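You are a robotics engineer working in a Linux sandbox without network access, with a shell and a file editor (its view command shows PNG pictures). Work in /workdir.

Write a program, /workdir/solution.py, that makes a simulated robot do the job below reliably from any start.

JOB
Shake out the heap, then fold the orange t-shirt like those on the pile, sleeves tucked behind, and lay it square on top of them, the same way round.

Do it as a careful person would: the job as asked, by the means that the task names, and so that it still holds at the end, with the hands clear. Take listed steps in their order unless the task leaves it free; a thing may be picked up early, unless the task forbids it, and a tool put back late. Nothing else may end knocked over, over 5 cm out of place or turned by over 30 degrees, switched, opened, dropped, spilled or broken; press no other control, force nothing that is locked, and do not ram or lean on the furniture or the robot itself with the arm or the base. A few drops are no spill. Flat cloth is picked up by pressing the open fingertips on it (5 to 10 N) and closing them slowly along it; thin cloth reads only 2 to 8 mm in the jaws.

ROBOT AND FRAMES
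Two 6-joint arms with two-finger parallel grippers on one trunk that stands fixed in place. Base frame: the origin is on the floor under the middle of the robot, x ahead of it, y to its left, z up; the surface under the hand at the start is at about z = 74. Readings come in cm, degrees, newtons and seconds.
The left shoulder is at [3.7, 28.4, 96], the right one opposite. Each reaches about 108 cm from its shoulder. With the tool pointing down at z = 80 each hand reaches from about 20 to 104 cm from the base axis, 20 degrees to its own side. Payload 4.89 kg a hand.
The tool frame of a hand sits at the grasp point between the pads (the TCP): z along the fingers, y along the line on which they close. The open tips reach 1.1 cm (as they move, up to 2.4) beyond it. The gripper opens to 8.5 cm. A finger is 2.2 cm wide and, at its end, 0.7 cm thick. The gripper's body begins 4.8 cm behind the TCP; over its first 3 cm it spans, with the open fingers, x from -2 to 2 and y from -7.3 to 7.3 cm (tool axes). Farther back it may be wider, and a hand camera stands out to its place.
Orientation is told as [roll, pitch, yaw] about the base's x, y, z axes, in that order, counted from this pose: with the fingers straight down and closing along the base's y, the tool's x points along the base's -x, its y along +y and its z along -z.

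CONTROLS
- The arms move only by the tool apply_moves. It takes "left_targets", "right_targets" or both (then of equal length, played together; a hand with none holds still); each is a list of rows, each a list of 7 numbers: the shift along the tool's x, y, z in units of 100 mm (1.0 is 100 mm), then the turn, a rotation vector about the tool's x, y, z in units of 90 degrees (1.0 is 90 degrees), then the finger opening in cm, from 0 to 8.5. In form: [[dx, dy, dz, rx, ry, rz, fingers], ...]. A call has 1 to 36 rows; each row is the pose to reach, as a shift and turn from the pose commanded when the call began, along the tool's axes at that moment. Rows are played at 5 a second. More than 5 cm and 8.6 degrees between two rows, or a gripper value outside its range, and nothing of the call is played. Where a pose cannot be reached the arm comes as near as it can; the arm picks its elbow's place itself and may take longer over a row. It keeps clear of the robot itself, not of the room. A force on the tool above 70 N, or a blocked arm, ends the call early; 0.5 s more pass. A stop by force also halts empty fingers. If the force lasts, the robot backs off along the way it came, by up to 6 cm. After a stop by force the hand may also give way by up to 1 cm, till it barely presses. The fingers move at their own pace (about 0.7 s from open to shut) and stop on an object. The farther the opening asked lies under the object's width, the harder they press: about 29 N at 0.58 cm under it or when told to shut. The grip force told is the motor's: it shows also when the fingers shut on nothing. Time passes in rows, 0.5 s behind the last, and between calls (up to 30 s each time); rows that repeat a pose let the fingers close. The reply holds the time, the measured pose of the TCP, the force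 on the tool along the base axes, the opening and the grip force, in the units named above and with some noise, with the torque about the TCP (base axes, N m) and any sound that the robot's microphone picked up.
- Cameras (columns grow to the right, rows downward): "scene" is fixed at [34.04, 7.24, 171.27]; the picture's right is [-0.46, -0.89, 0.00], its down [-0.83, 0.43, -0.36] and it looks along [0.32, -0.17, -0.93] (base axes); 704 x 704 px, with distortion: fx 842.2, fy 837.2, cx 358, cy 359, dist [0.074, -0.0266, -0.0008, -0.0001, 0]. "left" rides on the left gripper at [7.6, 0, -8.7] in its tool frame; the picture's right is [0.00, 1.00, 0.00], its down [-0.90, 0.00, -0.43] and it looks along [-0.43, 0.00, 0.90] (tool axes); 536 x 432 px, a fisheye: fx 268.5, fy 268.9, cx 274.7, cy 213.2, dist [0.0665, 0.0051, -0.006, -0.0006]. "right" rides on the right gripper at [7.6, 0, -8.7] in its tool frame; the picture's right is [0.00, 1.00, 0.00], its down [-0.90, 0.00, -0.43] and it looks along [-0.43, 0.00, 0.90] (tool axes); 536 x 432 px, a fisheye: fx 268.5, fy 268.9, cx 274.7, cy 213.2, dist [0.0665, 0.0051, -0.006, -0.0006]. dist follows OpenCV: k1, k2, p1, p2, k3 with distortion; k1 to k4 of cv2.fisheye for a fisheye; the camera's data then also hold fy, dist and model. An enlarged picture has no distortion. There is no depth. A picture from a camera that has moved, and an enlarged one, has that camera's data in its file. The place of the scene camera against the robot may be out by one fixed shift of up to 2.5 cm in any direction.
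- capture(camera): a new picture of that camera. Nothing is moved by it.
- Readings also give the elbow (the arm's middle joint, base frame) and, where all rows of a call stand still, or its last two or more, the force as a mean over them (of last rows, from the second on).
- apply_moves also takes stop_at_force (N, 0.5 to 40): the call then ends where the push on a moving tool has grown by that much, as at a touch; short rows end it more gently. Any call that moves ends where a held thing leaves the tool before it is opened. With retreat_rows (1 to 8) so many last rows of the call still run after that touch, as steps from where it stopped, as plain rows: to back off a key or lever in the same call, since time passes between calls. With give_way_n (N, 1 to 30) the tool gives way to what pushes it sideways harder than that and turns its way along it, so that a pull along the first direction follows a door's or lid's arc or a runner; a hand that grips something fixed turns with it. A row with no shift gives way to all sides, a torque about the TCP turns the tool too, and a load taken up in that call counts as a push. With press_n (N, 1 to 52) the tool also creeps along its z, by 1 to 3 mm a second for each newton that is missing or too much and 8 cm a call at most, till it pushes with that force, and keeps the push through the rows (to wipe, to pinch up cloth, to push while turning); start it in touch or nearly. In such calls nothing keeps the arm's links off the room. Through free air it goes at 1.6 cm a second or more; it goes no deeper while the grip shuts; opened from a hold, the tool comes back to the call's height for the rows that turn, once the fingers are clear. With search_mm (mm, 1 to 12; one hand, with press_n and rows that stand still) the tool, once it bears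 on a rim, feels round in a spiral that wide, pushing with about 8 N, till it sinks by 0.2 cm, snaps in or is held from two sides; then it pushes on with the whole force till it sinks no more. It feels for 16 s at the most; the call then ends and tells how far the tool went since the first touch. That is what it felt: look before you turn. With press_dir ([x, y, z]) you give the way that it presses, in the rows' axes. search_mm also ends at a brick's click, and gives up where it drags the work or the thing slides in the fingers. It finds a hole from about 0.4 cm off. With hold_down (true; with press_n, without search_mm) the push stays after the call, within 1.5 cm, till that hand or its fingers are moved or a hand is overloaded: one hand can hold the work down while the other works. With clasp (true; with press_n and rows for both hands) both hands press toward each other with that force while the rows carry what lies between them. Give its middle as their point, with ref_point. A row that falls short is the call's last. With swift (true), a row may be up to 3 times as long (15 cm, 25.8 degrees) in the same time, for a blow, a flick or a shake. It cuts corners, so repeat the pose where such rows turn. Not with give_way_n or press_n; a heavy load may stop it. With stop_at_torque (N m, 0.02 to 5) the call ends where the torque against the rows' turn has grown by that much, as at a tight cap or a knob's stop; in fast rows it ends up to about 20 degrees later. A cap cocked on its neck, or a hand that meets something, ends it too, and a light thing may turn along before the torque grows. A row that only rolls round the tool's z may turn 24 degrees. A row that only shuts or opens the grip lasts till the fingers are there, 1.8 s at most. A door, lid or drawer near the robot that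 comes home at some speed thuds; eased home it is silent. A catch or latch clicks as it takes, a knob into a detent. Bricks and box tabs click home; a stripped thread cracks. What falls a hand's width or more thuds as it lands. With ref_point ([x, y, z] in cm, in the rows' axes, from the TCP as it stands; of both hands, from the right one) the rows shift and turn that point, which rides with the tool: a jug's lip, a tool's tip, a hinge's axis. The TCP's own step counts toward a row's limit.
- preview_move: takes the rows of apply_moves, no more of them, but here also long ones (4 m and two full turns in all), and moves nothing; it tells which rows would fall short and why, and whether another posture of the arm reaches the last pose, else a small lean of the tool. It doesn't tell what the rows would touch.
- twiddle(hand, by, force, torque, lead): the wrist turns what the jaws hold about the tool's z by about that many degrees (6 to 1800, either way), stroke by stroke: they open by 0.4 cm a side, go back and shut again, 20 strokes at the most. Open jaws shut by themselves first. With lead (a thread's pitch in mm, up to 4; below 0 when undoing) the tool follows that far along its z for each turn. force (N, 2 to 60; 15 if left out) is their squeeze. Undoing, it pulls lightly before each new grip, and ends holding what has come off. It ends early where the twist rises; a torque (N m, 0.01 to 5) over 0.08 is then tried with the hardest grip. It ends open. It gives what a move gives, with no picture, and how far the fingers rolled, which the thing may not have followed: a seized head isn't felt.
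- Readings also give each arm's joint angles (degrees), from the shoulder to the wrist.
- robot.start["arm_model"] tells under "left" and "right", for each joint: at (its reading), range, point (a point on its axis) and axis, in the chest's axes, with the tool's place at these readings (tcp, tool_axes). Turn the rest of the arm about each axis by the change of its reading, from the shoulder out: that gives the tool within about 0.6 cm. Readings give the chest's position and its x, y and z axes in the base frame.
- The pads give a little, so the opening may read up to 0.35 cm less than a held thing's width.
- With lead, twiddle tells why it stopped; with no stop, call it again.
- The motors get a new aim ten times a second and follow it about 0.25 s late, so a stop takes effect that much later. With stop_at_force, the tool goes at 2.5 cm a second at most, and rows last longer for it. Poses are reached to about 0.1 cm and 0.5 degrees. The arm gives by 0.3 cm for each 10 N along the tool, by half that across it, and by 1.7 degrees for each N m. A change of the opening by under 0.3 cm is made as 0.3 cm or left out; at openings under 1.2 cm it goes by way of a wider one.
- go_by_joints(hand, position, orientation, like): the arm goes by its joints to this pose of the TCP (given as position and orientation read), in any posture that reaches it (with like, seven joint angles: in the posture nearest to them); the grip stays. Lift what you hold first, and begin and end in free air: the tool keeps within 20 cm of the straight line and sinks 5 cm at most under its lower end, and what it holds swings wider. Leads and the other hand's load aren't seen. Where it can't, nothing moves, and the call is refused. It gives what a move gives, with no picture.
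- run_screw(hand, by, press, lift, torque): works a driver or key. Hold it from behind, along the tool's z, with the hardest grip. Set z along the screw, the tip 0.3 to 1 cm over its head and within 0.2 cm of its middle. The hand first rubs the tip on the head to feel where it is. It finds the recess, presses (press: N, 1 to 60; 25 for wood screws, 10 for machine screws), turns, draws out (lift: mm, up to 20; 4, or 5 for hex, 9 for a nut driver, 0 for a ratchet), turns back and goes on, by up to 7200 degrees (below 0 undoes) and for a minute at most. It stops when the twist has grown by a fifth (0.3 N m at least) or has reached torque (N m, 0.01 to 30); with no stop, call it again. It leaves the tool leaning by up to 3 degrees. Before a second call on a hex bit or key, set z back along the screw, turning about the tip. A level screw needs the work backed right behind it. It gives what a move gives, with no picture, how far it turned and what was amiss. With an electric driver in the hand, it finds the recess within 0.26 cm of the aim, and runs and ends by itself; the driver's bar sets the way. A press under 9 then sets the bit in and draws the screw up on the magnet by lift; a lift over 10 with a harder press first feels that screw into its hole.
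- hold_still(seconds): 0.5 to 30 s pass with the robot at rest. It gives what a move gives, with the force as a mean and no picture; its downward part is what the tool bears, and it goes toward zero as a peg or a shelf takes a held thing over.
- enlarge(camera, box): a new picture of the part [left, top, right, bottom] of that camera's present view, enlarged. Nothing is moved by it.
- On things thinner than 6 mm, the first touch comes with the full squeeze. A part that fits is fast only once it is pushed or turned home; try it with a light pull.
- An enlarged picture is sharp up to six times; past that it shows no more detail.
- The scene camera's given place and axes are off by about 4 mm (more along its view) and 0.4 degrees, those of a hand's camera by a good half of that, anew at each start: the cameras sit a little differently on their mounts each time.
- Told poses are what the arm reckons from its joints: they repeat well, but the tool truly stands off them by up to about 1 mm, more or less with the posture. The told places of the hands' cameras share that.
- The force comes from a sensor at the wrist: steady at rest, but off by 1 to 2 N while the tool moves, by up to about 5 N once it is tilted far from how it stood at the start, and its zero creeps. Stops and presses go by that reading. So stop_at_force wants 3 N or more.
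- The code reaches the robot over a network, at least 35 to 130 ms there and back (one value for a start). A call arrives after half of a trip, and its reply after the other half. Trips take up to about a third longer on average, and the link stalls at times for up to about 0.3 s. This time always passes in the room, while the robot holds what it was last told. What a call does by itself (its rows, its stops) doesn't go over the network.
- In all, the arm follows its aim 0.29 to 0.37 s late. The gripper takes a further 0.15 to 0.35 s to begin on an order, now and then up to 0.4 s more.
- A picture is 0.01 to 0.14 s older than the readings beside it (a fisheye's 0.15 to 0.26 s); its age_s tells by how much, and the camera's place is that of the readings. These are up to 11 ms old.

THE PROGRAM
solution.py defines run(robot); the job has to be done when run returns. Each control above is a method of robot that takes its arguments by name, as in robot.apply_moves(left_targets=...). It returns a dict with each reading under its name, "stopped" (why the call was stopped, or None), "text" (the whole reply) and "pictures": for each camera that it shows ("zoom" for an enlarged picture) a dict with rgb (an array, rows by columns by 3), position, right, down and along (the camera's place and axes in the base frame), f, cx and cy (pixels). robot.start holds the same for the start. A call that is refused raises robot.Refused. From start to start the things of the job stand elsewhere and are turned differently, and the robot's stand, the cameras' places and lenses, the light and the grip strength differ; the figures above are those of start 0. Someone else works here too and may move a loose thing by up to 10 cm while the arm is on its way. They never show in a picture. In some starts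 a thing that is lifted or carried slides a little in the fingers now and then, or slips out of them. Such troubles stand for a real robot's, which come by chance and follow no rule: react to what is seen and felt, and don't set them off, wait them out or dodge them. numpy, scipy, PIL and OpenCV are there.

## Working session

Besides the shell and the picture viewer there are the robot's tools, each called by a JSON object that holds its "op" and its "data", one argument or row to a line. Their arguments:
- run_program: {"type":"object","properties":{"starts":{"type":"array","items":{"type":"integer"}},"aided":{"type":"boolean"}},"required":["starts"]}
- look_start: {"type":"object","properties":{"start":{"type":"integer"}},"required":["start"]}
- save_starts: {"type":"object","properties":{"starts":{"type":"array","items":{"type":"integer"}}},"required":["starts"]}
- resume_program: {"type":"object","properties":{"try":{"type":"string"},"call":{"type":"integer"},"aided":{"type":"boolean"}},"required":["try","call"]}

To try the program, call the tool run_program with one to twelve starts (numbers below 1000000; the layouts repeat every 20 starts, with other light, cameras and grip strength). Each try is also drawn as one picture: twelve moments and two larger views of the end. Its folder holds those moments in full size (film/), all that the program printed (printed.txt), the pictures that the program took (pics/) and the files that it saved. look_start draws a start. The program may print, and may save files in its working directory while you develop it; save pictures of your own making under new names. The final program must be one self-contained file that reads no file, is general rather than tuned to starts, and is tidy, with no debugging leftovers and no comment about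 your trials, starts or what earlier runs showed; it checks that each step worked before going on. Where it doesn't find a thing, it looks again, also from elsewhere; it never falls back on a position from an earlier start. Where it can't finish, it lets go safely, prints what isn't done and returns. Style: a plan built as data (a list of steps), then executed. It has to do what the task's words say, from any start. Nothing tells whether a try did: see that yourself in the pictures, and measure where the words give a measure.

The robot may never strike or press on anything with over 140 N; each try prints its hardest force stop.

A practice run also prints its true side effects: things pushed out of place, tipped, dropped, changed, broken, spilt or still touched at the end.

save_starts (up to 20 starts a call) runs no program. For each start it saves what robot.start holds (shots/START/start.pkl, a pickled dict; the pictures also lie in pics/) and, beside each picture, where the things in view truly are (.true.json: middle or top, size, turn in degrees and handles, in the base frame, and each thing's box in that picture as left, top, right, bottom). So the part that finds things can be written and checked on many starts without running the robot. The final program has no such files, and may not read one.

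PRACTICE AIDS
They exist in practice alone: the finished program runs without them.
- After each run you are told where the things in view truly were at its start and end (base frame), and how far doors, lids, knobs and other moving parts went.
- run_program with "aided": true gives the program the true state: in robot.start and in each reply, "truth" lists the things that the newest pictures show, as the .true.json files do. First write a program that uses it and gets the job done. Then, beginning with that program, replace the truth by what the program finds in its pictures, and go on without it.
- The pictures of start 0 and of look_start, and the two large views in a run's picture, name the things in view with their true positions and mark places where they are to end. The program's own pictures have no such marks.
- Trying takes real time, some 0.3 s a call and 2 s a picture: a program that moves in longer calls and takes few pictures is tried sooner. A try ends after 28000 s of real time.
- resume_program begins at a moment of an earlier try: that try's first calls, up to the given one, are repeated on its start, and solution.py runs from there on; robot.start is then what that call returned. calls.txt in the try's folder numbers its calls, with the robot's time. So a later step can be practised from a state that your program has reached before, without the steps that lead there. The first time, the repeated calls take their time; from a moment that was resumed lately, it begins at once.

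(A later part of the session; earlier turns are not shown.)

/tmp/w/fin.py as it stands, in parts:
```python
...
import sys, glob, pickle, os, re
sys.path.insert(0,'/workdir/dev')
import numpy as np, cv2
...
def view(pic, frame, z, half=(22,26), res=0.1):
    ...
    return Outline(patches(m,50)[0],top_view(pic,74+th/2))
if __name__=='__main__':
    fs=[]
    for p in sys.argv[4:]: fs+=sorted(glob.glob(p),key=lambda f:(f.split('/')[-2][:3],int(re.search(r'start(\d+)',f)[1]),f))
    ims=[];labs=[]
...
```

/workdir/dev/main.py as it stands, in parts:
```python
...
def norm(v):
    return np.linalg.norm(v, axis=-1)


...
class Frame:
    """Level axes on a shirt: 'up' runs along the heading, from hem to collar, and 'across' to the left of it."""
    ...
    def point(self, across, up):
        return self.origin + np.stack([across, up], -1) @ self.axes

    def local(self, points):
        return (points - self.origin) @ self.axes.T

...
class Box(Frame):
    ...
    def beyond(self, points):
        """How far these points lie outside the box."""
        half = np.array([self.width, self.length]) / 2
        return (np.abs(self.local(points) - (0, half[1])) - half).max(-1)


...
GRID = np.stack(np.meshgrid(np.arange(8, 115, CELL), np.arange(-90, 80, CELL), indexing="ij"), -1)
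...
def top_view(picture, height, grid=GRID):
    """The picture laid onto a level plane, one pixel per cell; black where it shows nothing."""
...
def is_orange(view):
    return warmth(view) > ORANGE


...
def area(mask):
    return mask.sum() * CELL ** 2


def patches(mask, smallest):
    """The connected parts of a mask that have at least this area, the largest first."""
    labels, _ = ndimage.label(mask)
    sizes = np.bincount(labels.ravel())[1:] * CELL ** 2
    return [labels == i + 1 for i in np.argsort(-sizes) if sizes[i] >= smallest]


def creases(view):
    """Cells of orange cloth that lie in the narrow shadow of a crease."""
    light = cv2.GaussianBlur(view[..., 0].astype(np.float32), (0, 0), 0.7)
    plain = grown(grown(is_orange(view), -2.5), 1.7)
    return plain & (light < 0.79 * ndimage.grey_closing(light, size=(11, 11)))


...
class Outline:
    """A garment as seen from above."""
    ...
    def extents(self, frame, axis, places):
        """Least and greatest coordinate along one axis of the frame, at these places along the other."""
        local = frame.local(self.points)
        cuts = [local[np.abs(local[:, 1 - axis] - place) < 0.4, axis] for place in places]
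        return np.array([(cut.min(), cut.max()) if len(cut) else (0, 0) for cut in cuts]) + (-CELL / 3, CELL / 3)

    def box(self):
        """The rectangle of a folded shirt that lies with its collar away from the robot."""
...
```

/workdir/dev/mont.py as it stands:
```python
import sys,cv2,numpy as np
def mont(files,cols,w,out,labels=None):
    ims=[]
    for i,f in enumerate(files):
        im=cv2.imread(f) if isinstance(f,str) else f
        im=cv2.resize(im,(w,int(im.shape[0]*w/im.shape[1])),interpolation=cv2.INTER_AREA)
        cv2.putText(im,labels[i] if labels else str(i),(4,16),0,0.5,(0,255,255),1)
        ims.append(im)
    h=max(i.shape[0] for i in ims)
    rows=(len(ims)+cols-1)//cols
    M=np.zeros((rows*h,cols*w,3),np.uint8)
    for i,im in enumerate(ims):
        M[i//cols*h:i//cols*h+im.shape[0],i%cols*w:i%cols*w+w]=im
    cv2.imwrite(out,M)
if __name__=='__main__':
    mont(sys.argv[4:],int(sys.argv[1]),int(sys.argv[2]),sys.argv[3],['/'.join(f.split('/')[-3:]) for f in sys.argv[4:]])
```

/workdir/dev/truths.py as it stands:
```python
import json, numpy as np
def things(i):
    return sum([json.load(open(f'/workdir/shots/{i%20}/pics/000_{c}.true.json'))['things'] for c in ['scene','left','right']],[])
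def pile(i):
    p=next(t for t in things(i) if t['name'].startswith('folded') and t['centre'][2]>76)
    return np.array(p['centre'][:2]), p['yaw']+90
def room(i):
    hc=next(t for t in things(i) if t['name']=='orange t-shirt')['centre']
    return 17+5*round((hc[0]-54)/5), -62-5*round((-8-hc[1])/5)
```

{"op": "run_program", "data": {
  "starts": [219,216,204,207,209,205,212,218,200,206,211,213],
  "aided": false
}}

```text
start 219: the program ran to its end; ended at 356 s after 134 calls; force stops 0; side effects: none; picture: runs/044_start219/film.png
truly, at the start (base frame, cm): orange t-shirt middle [53.2, -21.7, 78.4], its own corners (two of the hem, then the upper outer ends) [[43.8, -22.5, 74.4], [54.3, -19.9, 74.2], [45.2, -34.3, 75.2], [46.3, -15.8, 74.1]], the middle of its top edge [64.1, -24.9, 74.5], 12% lying open; folded orange t-shirt middle [43.8, -59.8, 76.9], turned -88.0 degrees; folded orange t-shirt middle [45.4, -59.2, 74.9], turned -90.0 degrees; white shirt tub middle [83.6, -57.9, 78.2], turned -94.0 degrees
truly, at the end (base frame, cm): orange t-shirt middle [43.1, -59.4, 79.1], its own corners (two of the hem, then the upper outer ends) [[54.5, -58.1, 78.1], [54.6, -64.4, 79.3], [48.7, -54.0, 78.8], [50.6, -58.4, 80.5]], the middle of its top edge [60.4, -58.5, 78.1], 28% lying open
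The shirt lies folded on the pile.

start 216: the program ran to its end; ended at 415 s after 159 calls; force stops 0; side effects: none; picture: runs/044_start216/film.png
truly, at the start (base frame, cm): orange t-shirt middle [53.3, -24.2, 79.4], its own corners (two of the hem, then the upper outer ends) [[45.0, -20.2, 74.2], [47.5, -22.0, 74.2], [44.4, -29.0, 76.6], [45.5, -28.3, 74.1]], the middle of its top edge [56.2, -25.1, 82.7], 10% lying open; folded orange t-shirt middle [44.2, -58.3, 76.9], turned -94.0 degrees; folded orange t-shirt middle [45.8, -58.4, 74.9], turned -96.0 degrees
truly, at the end (base frame, cm): orange t-shirt middle [43.4, -57.1, 79.1], its own corners (two of the hem, then the upper outer ends) [[55.4, -59.6, 78.1], [51.5, -63.1, 79.4], [50.3, -49.6, 78.0], [50.6, -59.1, 78.4]], the middle of its top edge [60.9, -57.6, 78.1], 26% lying open
The shirt lies folded on the pile.

start 204: the program ran to its end; ended at 719 s after 272 calls; force stops 0; side effects: none; picture: runs/044_start204/film.png
truly, at the start (base frame, cm): orange t-shirt middle [64.8, -23.8, 79.4], its own corners (two of the hem, then the upper outer ends) [[73.0, -27.7, 74.2], [70.5, -25.9, 74.2], [73.6, -18.9, 76.6], [72.5, -19.7, 74.1]], the middle of its top edge [61.8, -22.8, 82.7], 10% lying open; folded orange t-shirt middle [51.7, -54.5, 76.9], turned -93.0 degrees; folded orange t-shirt middle [53.4, -54.7, 74.9], turned -96.0 degrees
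truly, at the end (base frame, cm): orange t-shirt middle [50.2, -55.6, 79.1], its own corners (two of the hem, then the upper outer ends) [[61.5, -54.9, 78.1], [58.3, -64.3, 79.5], [55.5, -50.4, 78.0], [60.3, -56.9, 78.9]], the middle of its top edge [67.5, -55.9, 78.1], 29% lying open
Could not see that it lies square on the pile: it does not lie square on the pile
The shirt lies folded on the pile.

start 207: the program ran to its end; ended at 503 s after 184 calls; force stops 0; side effects: none; picture: runs/044_start207/film.png
truly, at the start (base frame, cm): orange t-shirt middle [53.2, -14.2, 79.4], its own corners (two of the hem, then the upper outer ends) [[45.0, -10.2, 74.2], [47.5, -12.0, 74.2], [44.4, -19.0, 76.6], [45.5, -18.3, 74.1]], the middle of its top edge [56.2, -15.1, 82.7], 10% lying open; folded orange t-shirt middle [41.3, -49.3, 76.9], turned -93.0 degrees; folded orange t-shirt middle [43.0, -49.3, 74.9], turned -95.0 degrees; white shirt tub middle [79.2, -49.5, 78.2], turned -88.0 degrees
truly, at the end (base frame, cm): orange t-shirt middle [40.2, -50.3, 79.1], its own corners (two of the hem, then the upper outer ends) [[48.3, -52.4, 79.1], [49.2, -60.4, 78.5], [46.3, -46.5, 78.1], [49.2, -50.2, 78.2]], the middle of its top edge [58.1, -49.1, 78.2], 29% lying open
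The shirt lies folded on the pile.

start 209: the program ran to its end; ended at 375 s after 138 calls; force stops 0; side effects: none; picture: runs/044_start209/film.png
truly, at the start (base frame, cm): orange t-shirt middle [54.8, -13.8, 79.4], its own corners (two of the hem, then the upper outer ends) [[63.0, -17.8, 74.2], [60.5, -16.0, 74.2], [63.6, -9.0, 76.6], [62.5, -9.7, 74.1]], the middle of its top edge [51.8, -12.8, 82.7], 10% lying open; folded orange t-shirt middle [41.1, -46.8, 76.9], turned -90.0 degrees; folded orange t-shirt middle [42.8, -46.4, 74.9], turned -93.0 degrees
truly, at the end (base frame, cm): orange t-shirt middle [39.1, -47.6, 79.2], its own corners (two of the hem, then the upper outer ends) [[39.8, -34.1, 78.1], [52.1, -47.9, 78.2], [42.4, -46.4, 78.8], [45.9, -43.6, 79.5]], the middle of its top edge [56.5, -46.2, 78.1], 27% lying open
The shirt lies folded on the pile.

start 205: the program ran to its end; ended at 304 s after 114 calls; force stops 0; side effects: none; picture: runs/044_start205/film.png
truly, at the start (base frame, cm): orange t-shirt middle [59.8, -13.8, 79.4], its own corners (two of the hem, then the upper outer ends) [[68.0, -17.7, 74.2], [65.5, -15.9, 74.2], [68.6, -8.9, 76.6], [67.5, -9.7, 74.1]], the middle of its top edge [56.8, -12.8, 82.7], 10% lying open; folded orange t-shirt middle [47.6, -44.6, 76.9], turned -75.0 degrees; folded orange t-shirt middle [48.8, -43.5, 74.9], turned -78.0 degrees
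truly, at the end (base frame, cm): orange t-shirt middle [45.3, -46.4, 79.2], its own corners (two of the hem, then the upper outer ends) [[42.7, -37.4, 79.1], [55.3, -46.6, 78.5], [48.2, -38.6, 78.0], [54.7, -43.9, 79.8]], the middle of its top edge [62.6, -40.7, 78.1], 28% lying open
The shirt lies folded on the pile.

start 212: the program ran to its end; ended at 468 s after 172 calls; force stops 0; side effects: none; picture: runs/044_start212/film.png
truly, at the start (base frame, cm): orange t-shirt middle [58.3, -19.2, 79.4], its own corners (two of the hem, then the upper outer ends) [[50.0, -15.2, 74.2], [52.5, -17.0, 74.2], [49.4, -24.0, 76.6], [50.5, -23.3, 74.1]], the middle of its top edge [61.2, -20.1, 82.7], 10% lying open; folded orange t-shirt middle [45.6, -52.0, 76.9], turned -98.0 degrees; folded orange t-shirt middle [47.2, -52.0, 74.9], turned -101.0 degrees
truly, at the end (base frame, cm): orange t-shirt middle [44.6, -51.8, 79.2], its own corners (two of the hem, then the upper outer ends) [[57.0, -52.9, 78.1], [52.7, -57.9, 78.7], [52.1, -46.6, 78.0], [51.5, -52.1, 78.4]], the middle of its top edge [62.4, -54.1, 78.1], 28% lying open
The shirt lies folded on the pile.

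start 218: the program ran to its end; ended at 393 s after 146 calls; force stops 0; side effects: none; picture: runs/044_start218/film.png
truly, at the start (base frame, cm): orange t-shirt middle [64.9, -21.2, 78.4], its own corners (two of the hem, then the upper outer ends) [[74.2, -20.4, 74.4], [63.8, -23.1, 74.2], [72.9, -8.7, 75.2], [71.7, -27.2, 74.1]], the middle of its top edge [53.9, -18.1, 74.5], 12% lying open; folded orange t-shirt middle [53.3, -51.6, 76.9], turned -99.0 degrees; folded orange t-shirt middle [54.8, -51.5, 74.9], turned -102.0 degrees
truly, at the end (base frame, cm): orange t-shirt middle [50.5, -52.1, 79.2], its own corners (two of the hem, then the upper outer ends) [[51.1, -37.0, 76.2], [62.4, -57.7, 79.4], [56.6, -47.9, 79.0], [55.0, -53.8, 78.8]], the middle of its top edge [68.9, -54.8, 78.1], 28% lying open
The shirt lies folded on the pile.

start 200: the program ran to its end; ended at 330 s after 126 calls; force stops 0; side effects: none; picture: runs/044_start200/film.png
truly, at the start (base frame, cm): orange t-shirt middle [58.2, -6.7, 78.4], its own corners (two of the hem, then the upper outer ends) [[48.8, -7.6, 74.4], [59.2, -4.9, 74.2], [50.1, -19.3, 75.2], [51.3, -0.8, 74.1]], the middle of its top edge [69.1, -9.9, 74.5], 12% lying open; folded orange t-shirt middle [50.4, -45.7, 76.9], turned -88.0 degrees; folded orange t-shirt middle [52.0, -45.1, 74.9], turned -90.0 degrees
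truly, at the end (base frame, cm): orange t-shirt middle [48.7, -46.9, 79.1], its own corners (two of the hem, then the upper outer ends) [[60.8, -47.4, 78.2], [61.0, -49.2, 78.9], [54.2, -41.8, 78.2], [53.5, -44.8, 79.1]], the middle of its top edge [66.2, -44.2, 78.1], 27% lying open
The shirt lies folded on the pile.

start 206: the program ran to its end; ended at 483 s after 175 calls; force stops 0; side effects: none; picture: runs/044_start206/film.png
truly, at the start (base frame, cm): orange t-shirt middle [59.8, -13.8, 79.4], its own corners (two of the hem, then the upper outer ends) [[68.0, -17.8, 74.2], [65.5, -16.0, 74.2], [68.6, -9.0, 76.6], [67.5, -9.7, 74.1]], the middle of its top edge [56.8, -12.8, 82.7], 10% lying open; folded orange t-shirt middle [45.6, -45.0, 76.9], turned -92.0 degrees; folded orange t-shirt middle [47.3, -45.0, 74.9], turned -95.0 degrees
truly, at the end (base frame, cm): orange t-shirt middle [44.3, -45.4, 79.1], its own corners (two of the hem, then the upper outer ends) [[55.6, -45.3, 78.1], [54.0, -51.7, 78.4], [51.4, -40.7, 78.3], [51.4, -42.2, 78.4]], the middle of its top edge [62.3, -45.4, 78.1], 29% lying open
The shirt lies folded on the pile.

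start 211: the program ran to its end; ended at 785 s after 298 calls; force stops 0; side effects: none; picture: runs/044_start211/film.png
truly, at the start (base frame, cm): orange t-shirt middle [59.8, -13.8, 79.4], its own corners (two of the hem, then the upper outer ends) [[68.0, -17.7, 74.2], [65.5, -15.9, 74.2], [68.6, -8.9, 76.6], [67.5, -9.7, 74.1]], the middle of its top edge [56.8, -12.8, 82.7], 10% lying open; folded orange t-shirt middle [44.7, -44.8, 76.9], turned -88.0 degrees; folded orange t-shirt middle [46.5, -44.3, 74.9], turned -91.0 degrees
truly, at the end (base frame, cm): orange t-shirt middle [43.5, -47.4, 79.1], its own corners (two of the hem, then the upper outer ends) [[44.0, -44.8, 78.8], [57.8, -51.4, 79.0], [48.2, -42.0, 78.0], [48.6, -47.4, 78.4]], the middle of its top edge [62.4, -44.1, 78.1], 30% lying open
Could not fold the lower half behind: the fold is not at the pile's length
Could not pull the shirt open: the shirt stays bunched
The shirt lies folded on the pile.

start 213: the program ran to its end; ended at 336 s after 129 calls; force stops 0; side effects: none; picture: runs/044_start213/film.png
truly, at the start (base frame, cm): orange t-shirt middle [53.2, -6.7, 78.4], its own corners (two of the hem, then the upper outer ends) [[43.8, -7.5, 74.4], [54.2, -4.9, 74.2], [45.2, -19.3, 75.2], [46.3, -0.8, 74.1]], the middle of its top edge [64.1, -9.9, 74.5], 12% lying open; folded orange t-shirt middle [41.2, -43.3, 76.9], turned -89.0 degrees; folded orange t-shirt middle [43.0, -42.8, 74.9], turned -91.0 degrees
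truly, at the end (base frame, cm): orange t-shirt middle [41.0, -43.0, 79.1], its own corners (two of the hem, then the upper outer ends) [[55.4, -41.4, 78.1], [50.9, -46.1, 78.6], [45.4, -36.5, 78.1], [49.5, -44.9, 79.6]], the middle of its top edge [58.2, -42.4, 78.1], 28% lying open
The shirt lies folded on the pile.
```

```bash
cd /workdir; f=$(ls runs/044_start219/pics/*zoom.json | tail -1); cat $f | tr -d ' \n' | cut -c1-600; echo; cat > /tmp/w/judge.py <<'E'
"""usage: judge.py NNN [cols width] [k-th last] [starts...]: last zoom in the true pile frame + edge measures"""
import sys, glob, json, re
sys.path[:0]=['/workdir/dev','/tmp/w']
import numpy as np, cv2, truths
from main import *
from mont import mont
from fin import view
def load(f):
    j=json.load(open(f[:-4]+'.json')); p={k:(np.array(v) if isinstance(v,list) else v) for k,v in j.items()}
    p['rgb']=cv2.imread(f)[...,::-1].copy(); return p
if __name__=='__main__':
    a=sys.argv+[None]*5; cols=int(a[2] or 4); width=int(a[3] or 440); k=int(a[4] or 1); only=[int(x) for x in sys.argv[5:]]
    ims=[];labs=[]
    for d in sorted(glob.glob('/workdir/runs/%s_*'%a[1])):
        s=int(re.search(r'start(\d+)',d)[1])
        if only and s not in only: continue
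        pic=load(sorted(glob.glob(d+'/pics/*zoom.png'))[-k]); c,h=truths.pile(s); fr=Frame(c,h)
        im,P=view(pic,fr,78.8)
        for g,col in (0,(0,255,0)),(2.5,(0,0,255)),(-2.5,(255,0,0)):
            cv2.polylines(im,[P(fr.point(np.array([1,-1,-1,1])*(14.3+g),np.array([-1,-1,1,1])*(18.6+g)))],True,col,1)
        v=top_view(pic,78.8); o=Outline(patches(is_orange(v)&(norm(GRID-c)<32),300)[0],v)
        S=o.extents(fr,0,np.arange(-14,13)); E=o.extents(fr,1,np.arange(-11,12)); L=fr.local(o.points); b=o.box()
        print(s,'left %.1f..%.1f right %.1f..%.1f near %.1f..%.1f far %.1f'%(S[:,1].min()-14.3,L[:,0].max()-14.3,-S[:,0].max()-14.3,-L[:,0].min()-14.3,-E[:,0].max()-18.6,-L[:,1].min()-18.6,L[:,1].max()-18.6),
              '| box %.1f x %.1f turn %.1f out %.1f crease %.1f'%(b.width,b.length,b.heading-h,b.beyond(o.points).max(),area(creases(v)&o.mask)))
        ims.append(im); labs.append(d.split('/')[-1])
    mont(ims,cols,width,'/tmp/w/a.png',labs)
E
python3 /tmp/w/judge.py 044
```

```text
{"position":[41.65,-53.24,145.61],"right":[-0.0058,1.0,0.0053],"down":[0.9545,0.004,0.2984],"along":[0.2984,0.0067,-0.9545],"f":518.0,"cx":342.1,"cy":458.1,"age_s":0.244}

200 left -1.0..-0.6 right -0.8..0.6 near -1.5..-0.5 far -0.5 | box 27.8 x 35.7 turn 1.3 out 0.8 crease 3.0
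204 left -1.6..-0.2 right 0.3..1.1 near -2.0..0.2 far -0.3 | box 28.3 x 36.4 turn -2.0 out 0.4 crease 2.5
205 left -0.5..1.2 right -0.8..0.5 near -1.2..0.8 far -0.9 | box 28.2 x 36.6 turn -0.4 out 1.1 crease 3.9
206 left -2.2..-0.6 right 0.0..1.2 near -2.0..0.9 far -0.4 | box 28.0 x 36.7 turn -2.5 out 0.9 crease 1.0
207 left -1.8..-0.2 right 1.1..1.9 near -1.2..-0.5 far -0.5 | box 29.3 x 36.2 turn -0.8 out 0.8 crease 0.6
209 left -0.7..0.5 right -1.0..-0.3 near -1.4..-0.8 far -1.5 | box 27.7 x 35.0 turn -0.7 out 0.7 crease 0.9
211 left -2.9..-1.7 right 1.6..4.3 near -2.4..-0.6 far 1.4 | box 29.8 x 36.5 turn 2.8 out 0.9 crease 0.0
212 left -0.9..0.2 right -1.4..-0.0 near -1.2..1.1 far -0.3 | box 27.2 x 37.0 turn -2.5 out 1.0 crease 0.0
213 left -0.7..0.5 right -0.9..0.0 near -1.5..-0.7 far 0.6 | box 27.7 x 36.7 turn 1.1 out 0.8 crease 0.4
216 left -0.4..0.9 right -1.7..-1.3 near -1.5..-1.1 far -0.1 | box 27.1 x 36.1 turn -1.1 out 0.7 crease 1.4
218 left -1.1..-0.2 right -0.8..1.1 near -1.3..0.8 far -0.7 | box 28.1 x 36.9 turn 2.0 out 0.7 crease 0.2
219 left -1.2..0.2 right -1.0..-0.3 near -1.6..-0.7 far -0.1 | box 27.4 x 36.4 turn -1.9 out 1.0 crease 0.4
```

View /tmp/w/a.png

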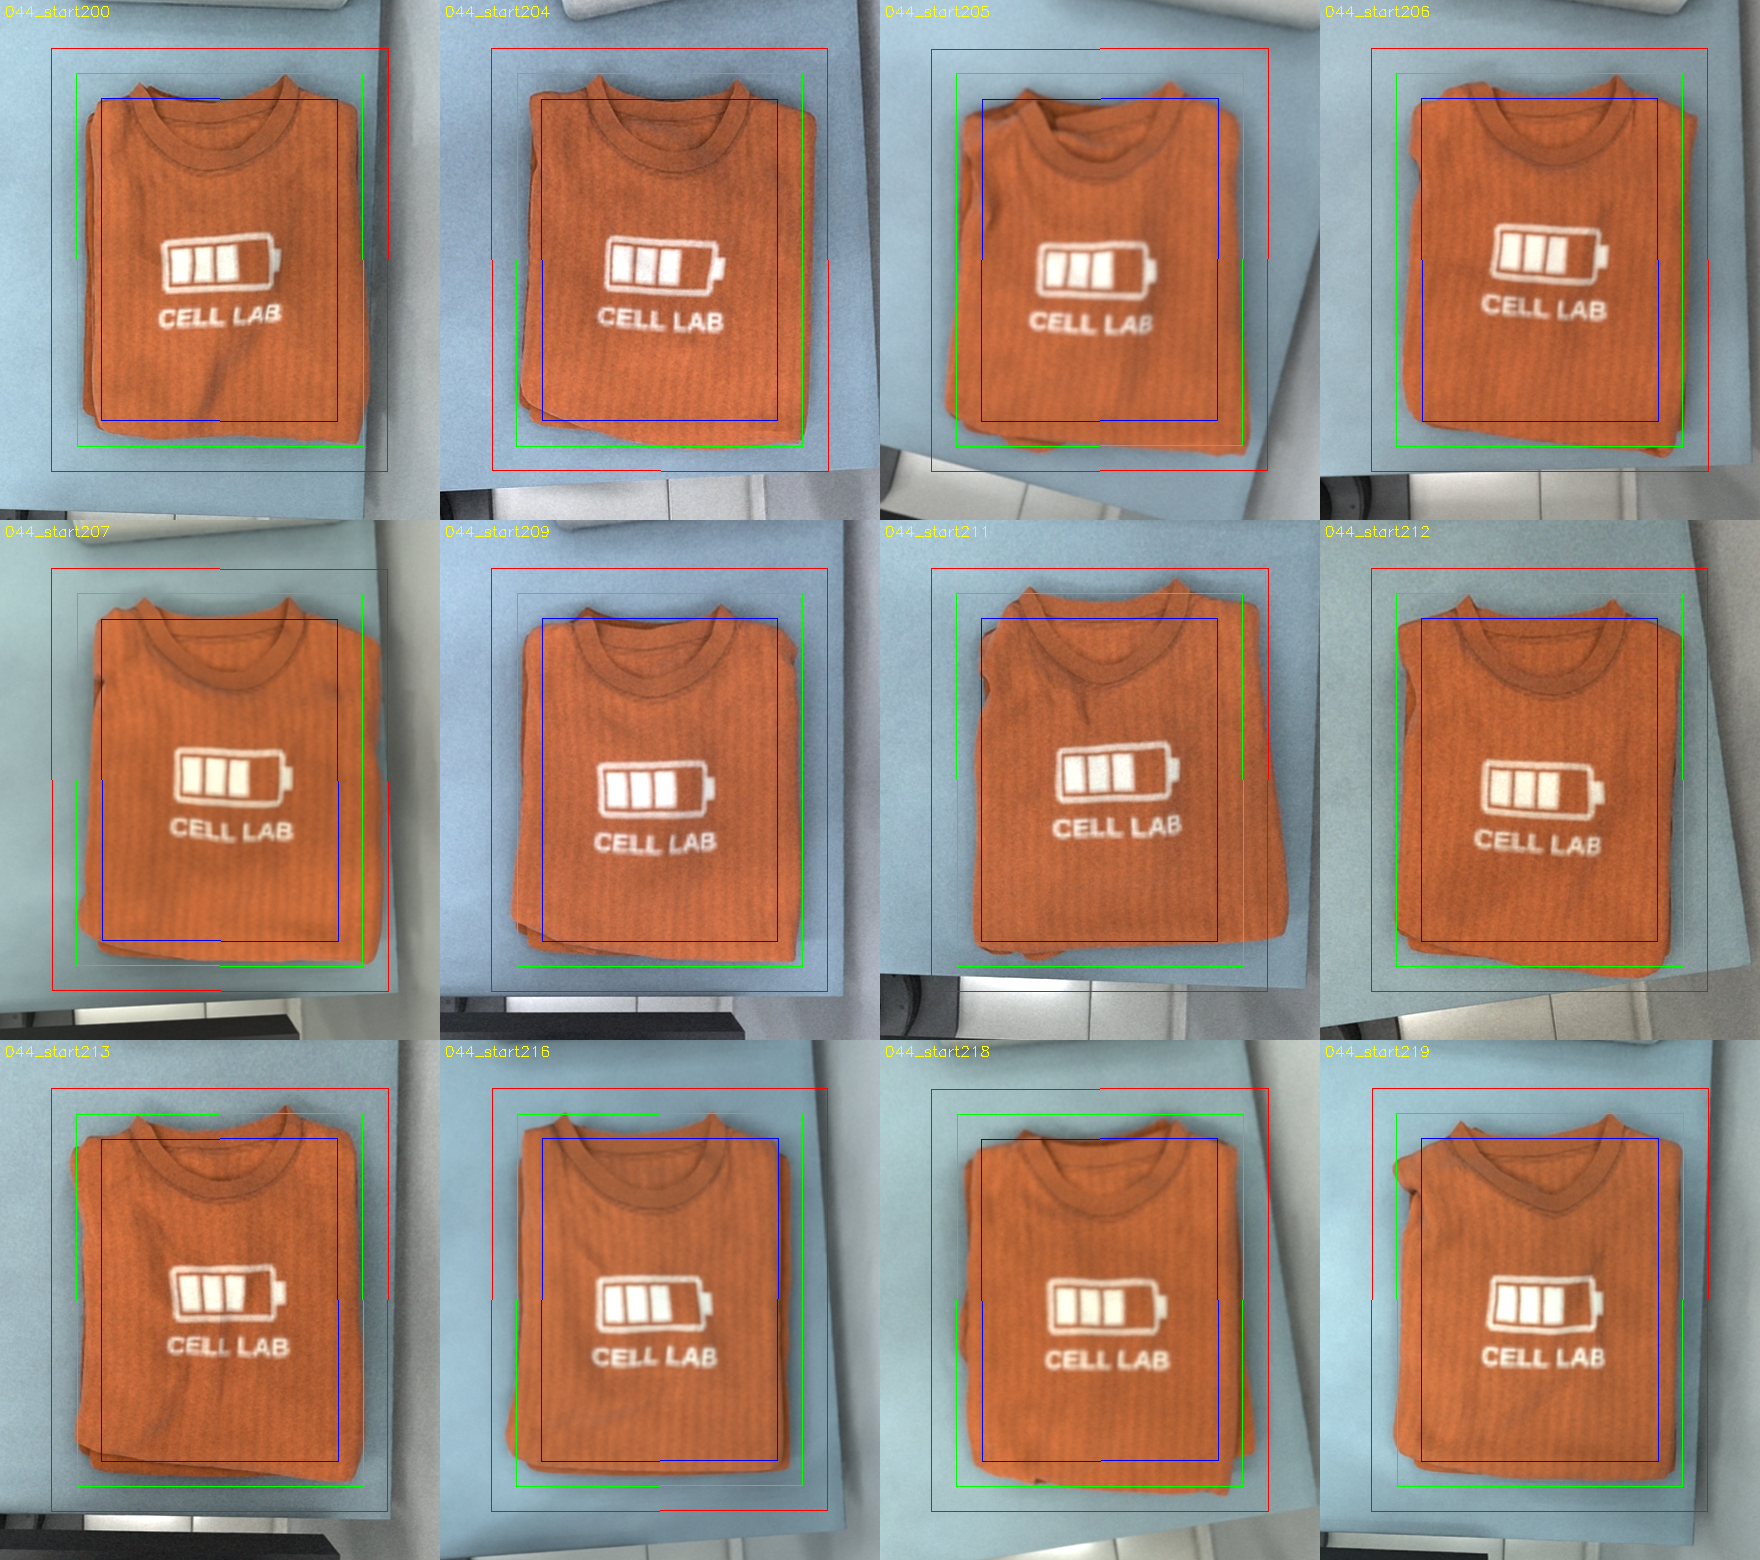

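```bash
cd /workdir; cat > /tmp/w/seq.py <<'E'
"""usage: seq.py NNN start... : last four zooms in the true pile frame"""
import sys; sys.path[:0]=['/workdir/dev','/tmp/w']
from judge import *
ims=[];labs=[]
for s in sys.argv[2:]:
    d=glob.glob('/workdir/runs/%s_start%s'%(sys.argv[1],s))[0]; c,h=truths.pile(int(s)); fr=Frame(c,h)
    fs=sorted(glob.glob(d+'/pics/*zoom.png'))
    for f,z in zip([fs[0]]+fs[-4:],(77.4,77.4,78.8,78.8,78.8)):
        im,P=view(load(f),fr,z)
        cv2.polylines(im,[P(fr.point(np.array([1,-1,-1,1])*14.3,np.array([-1,-1,1,1])*18.6))],True,(0,255,0),1)
        ims.append(im); labs.append(s+' '+f[-12:-9])
mont(ims,5,360,'/tmp/w/a.png',labs)
E
python3 /tmp/w/seq.py 044 211 218 207 205
```

```text
(no output)
```

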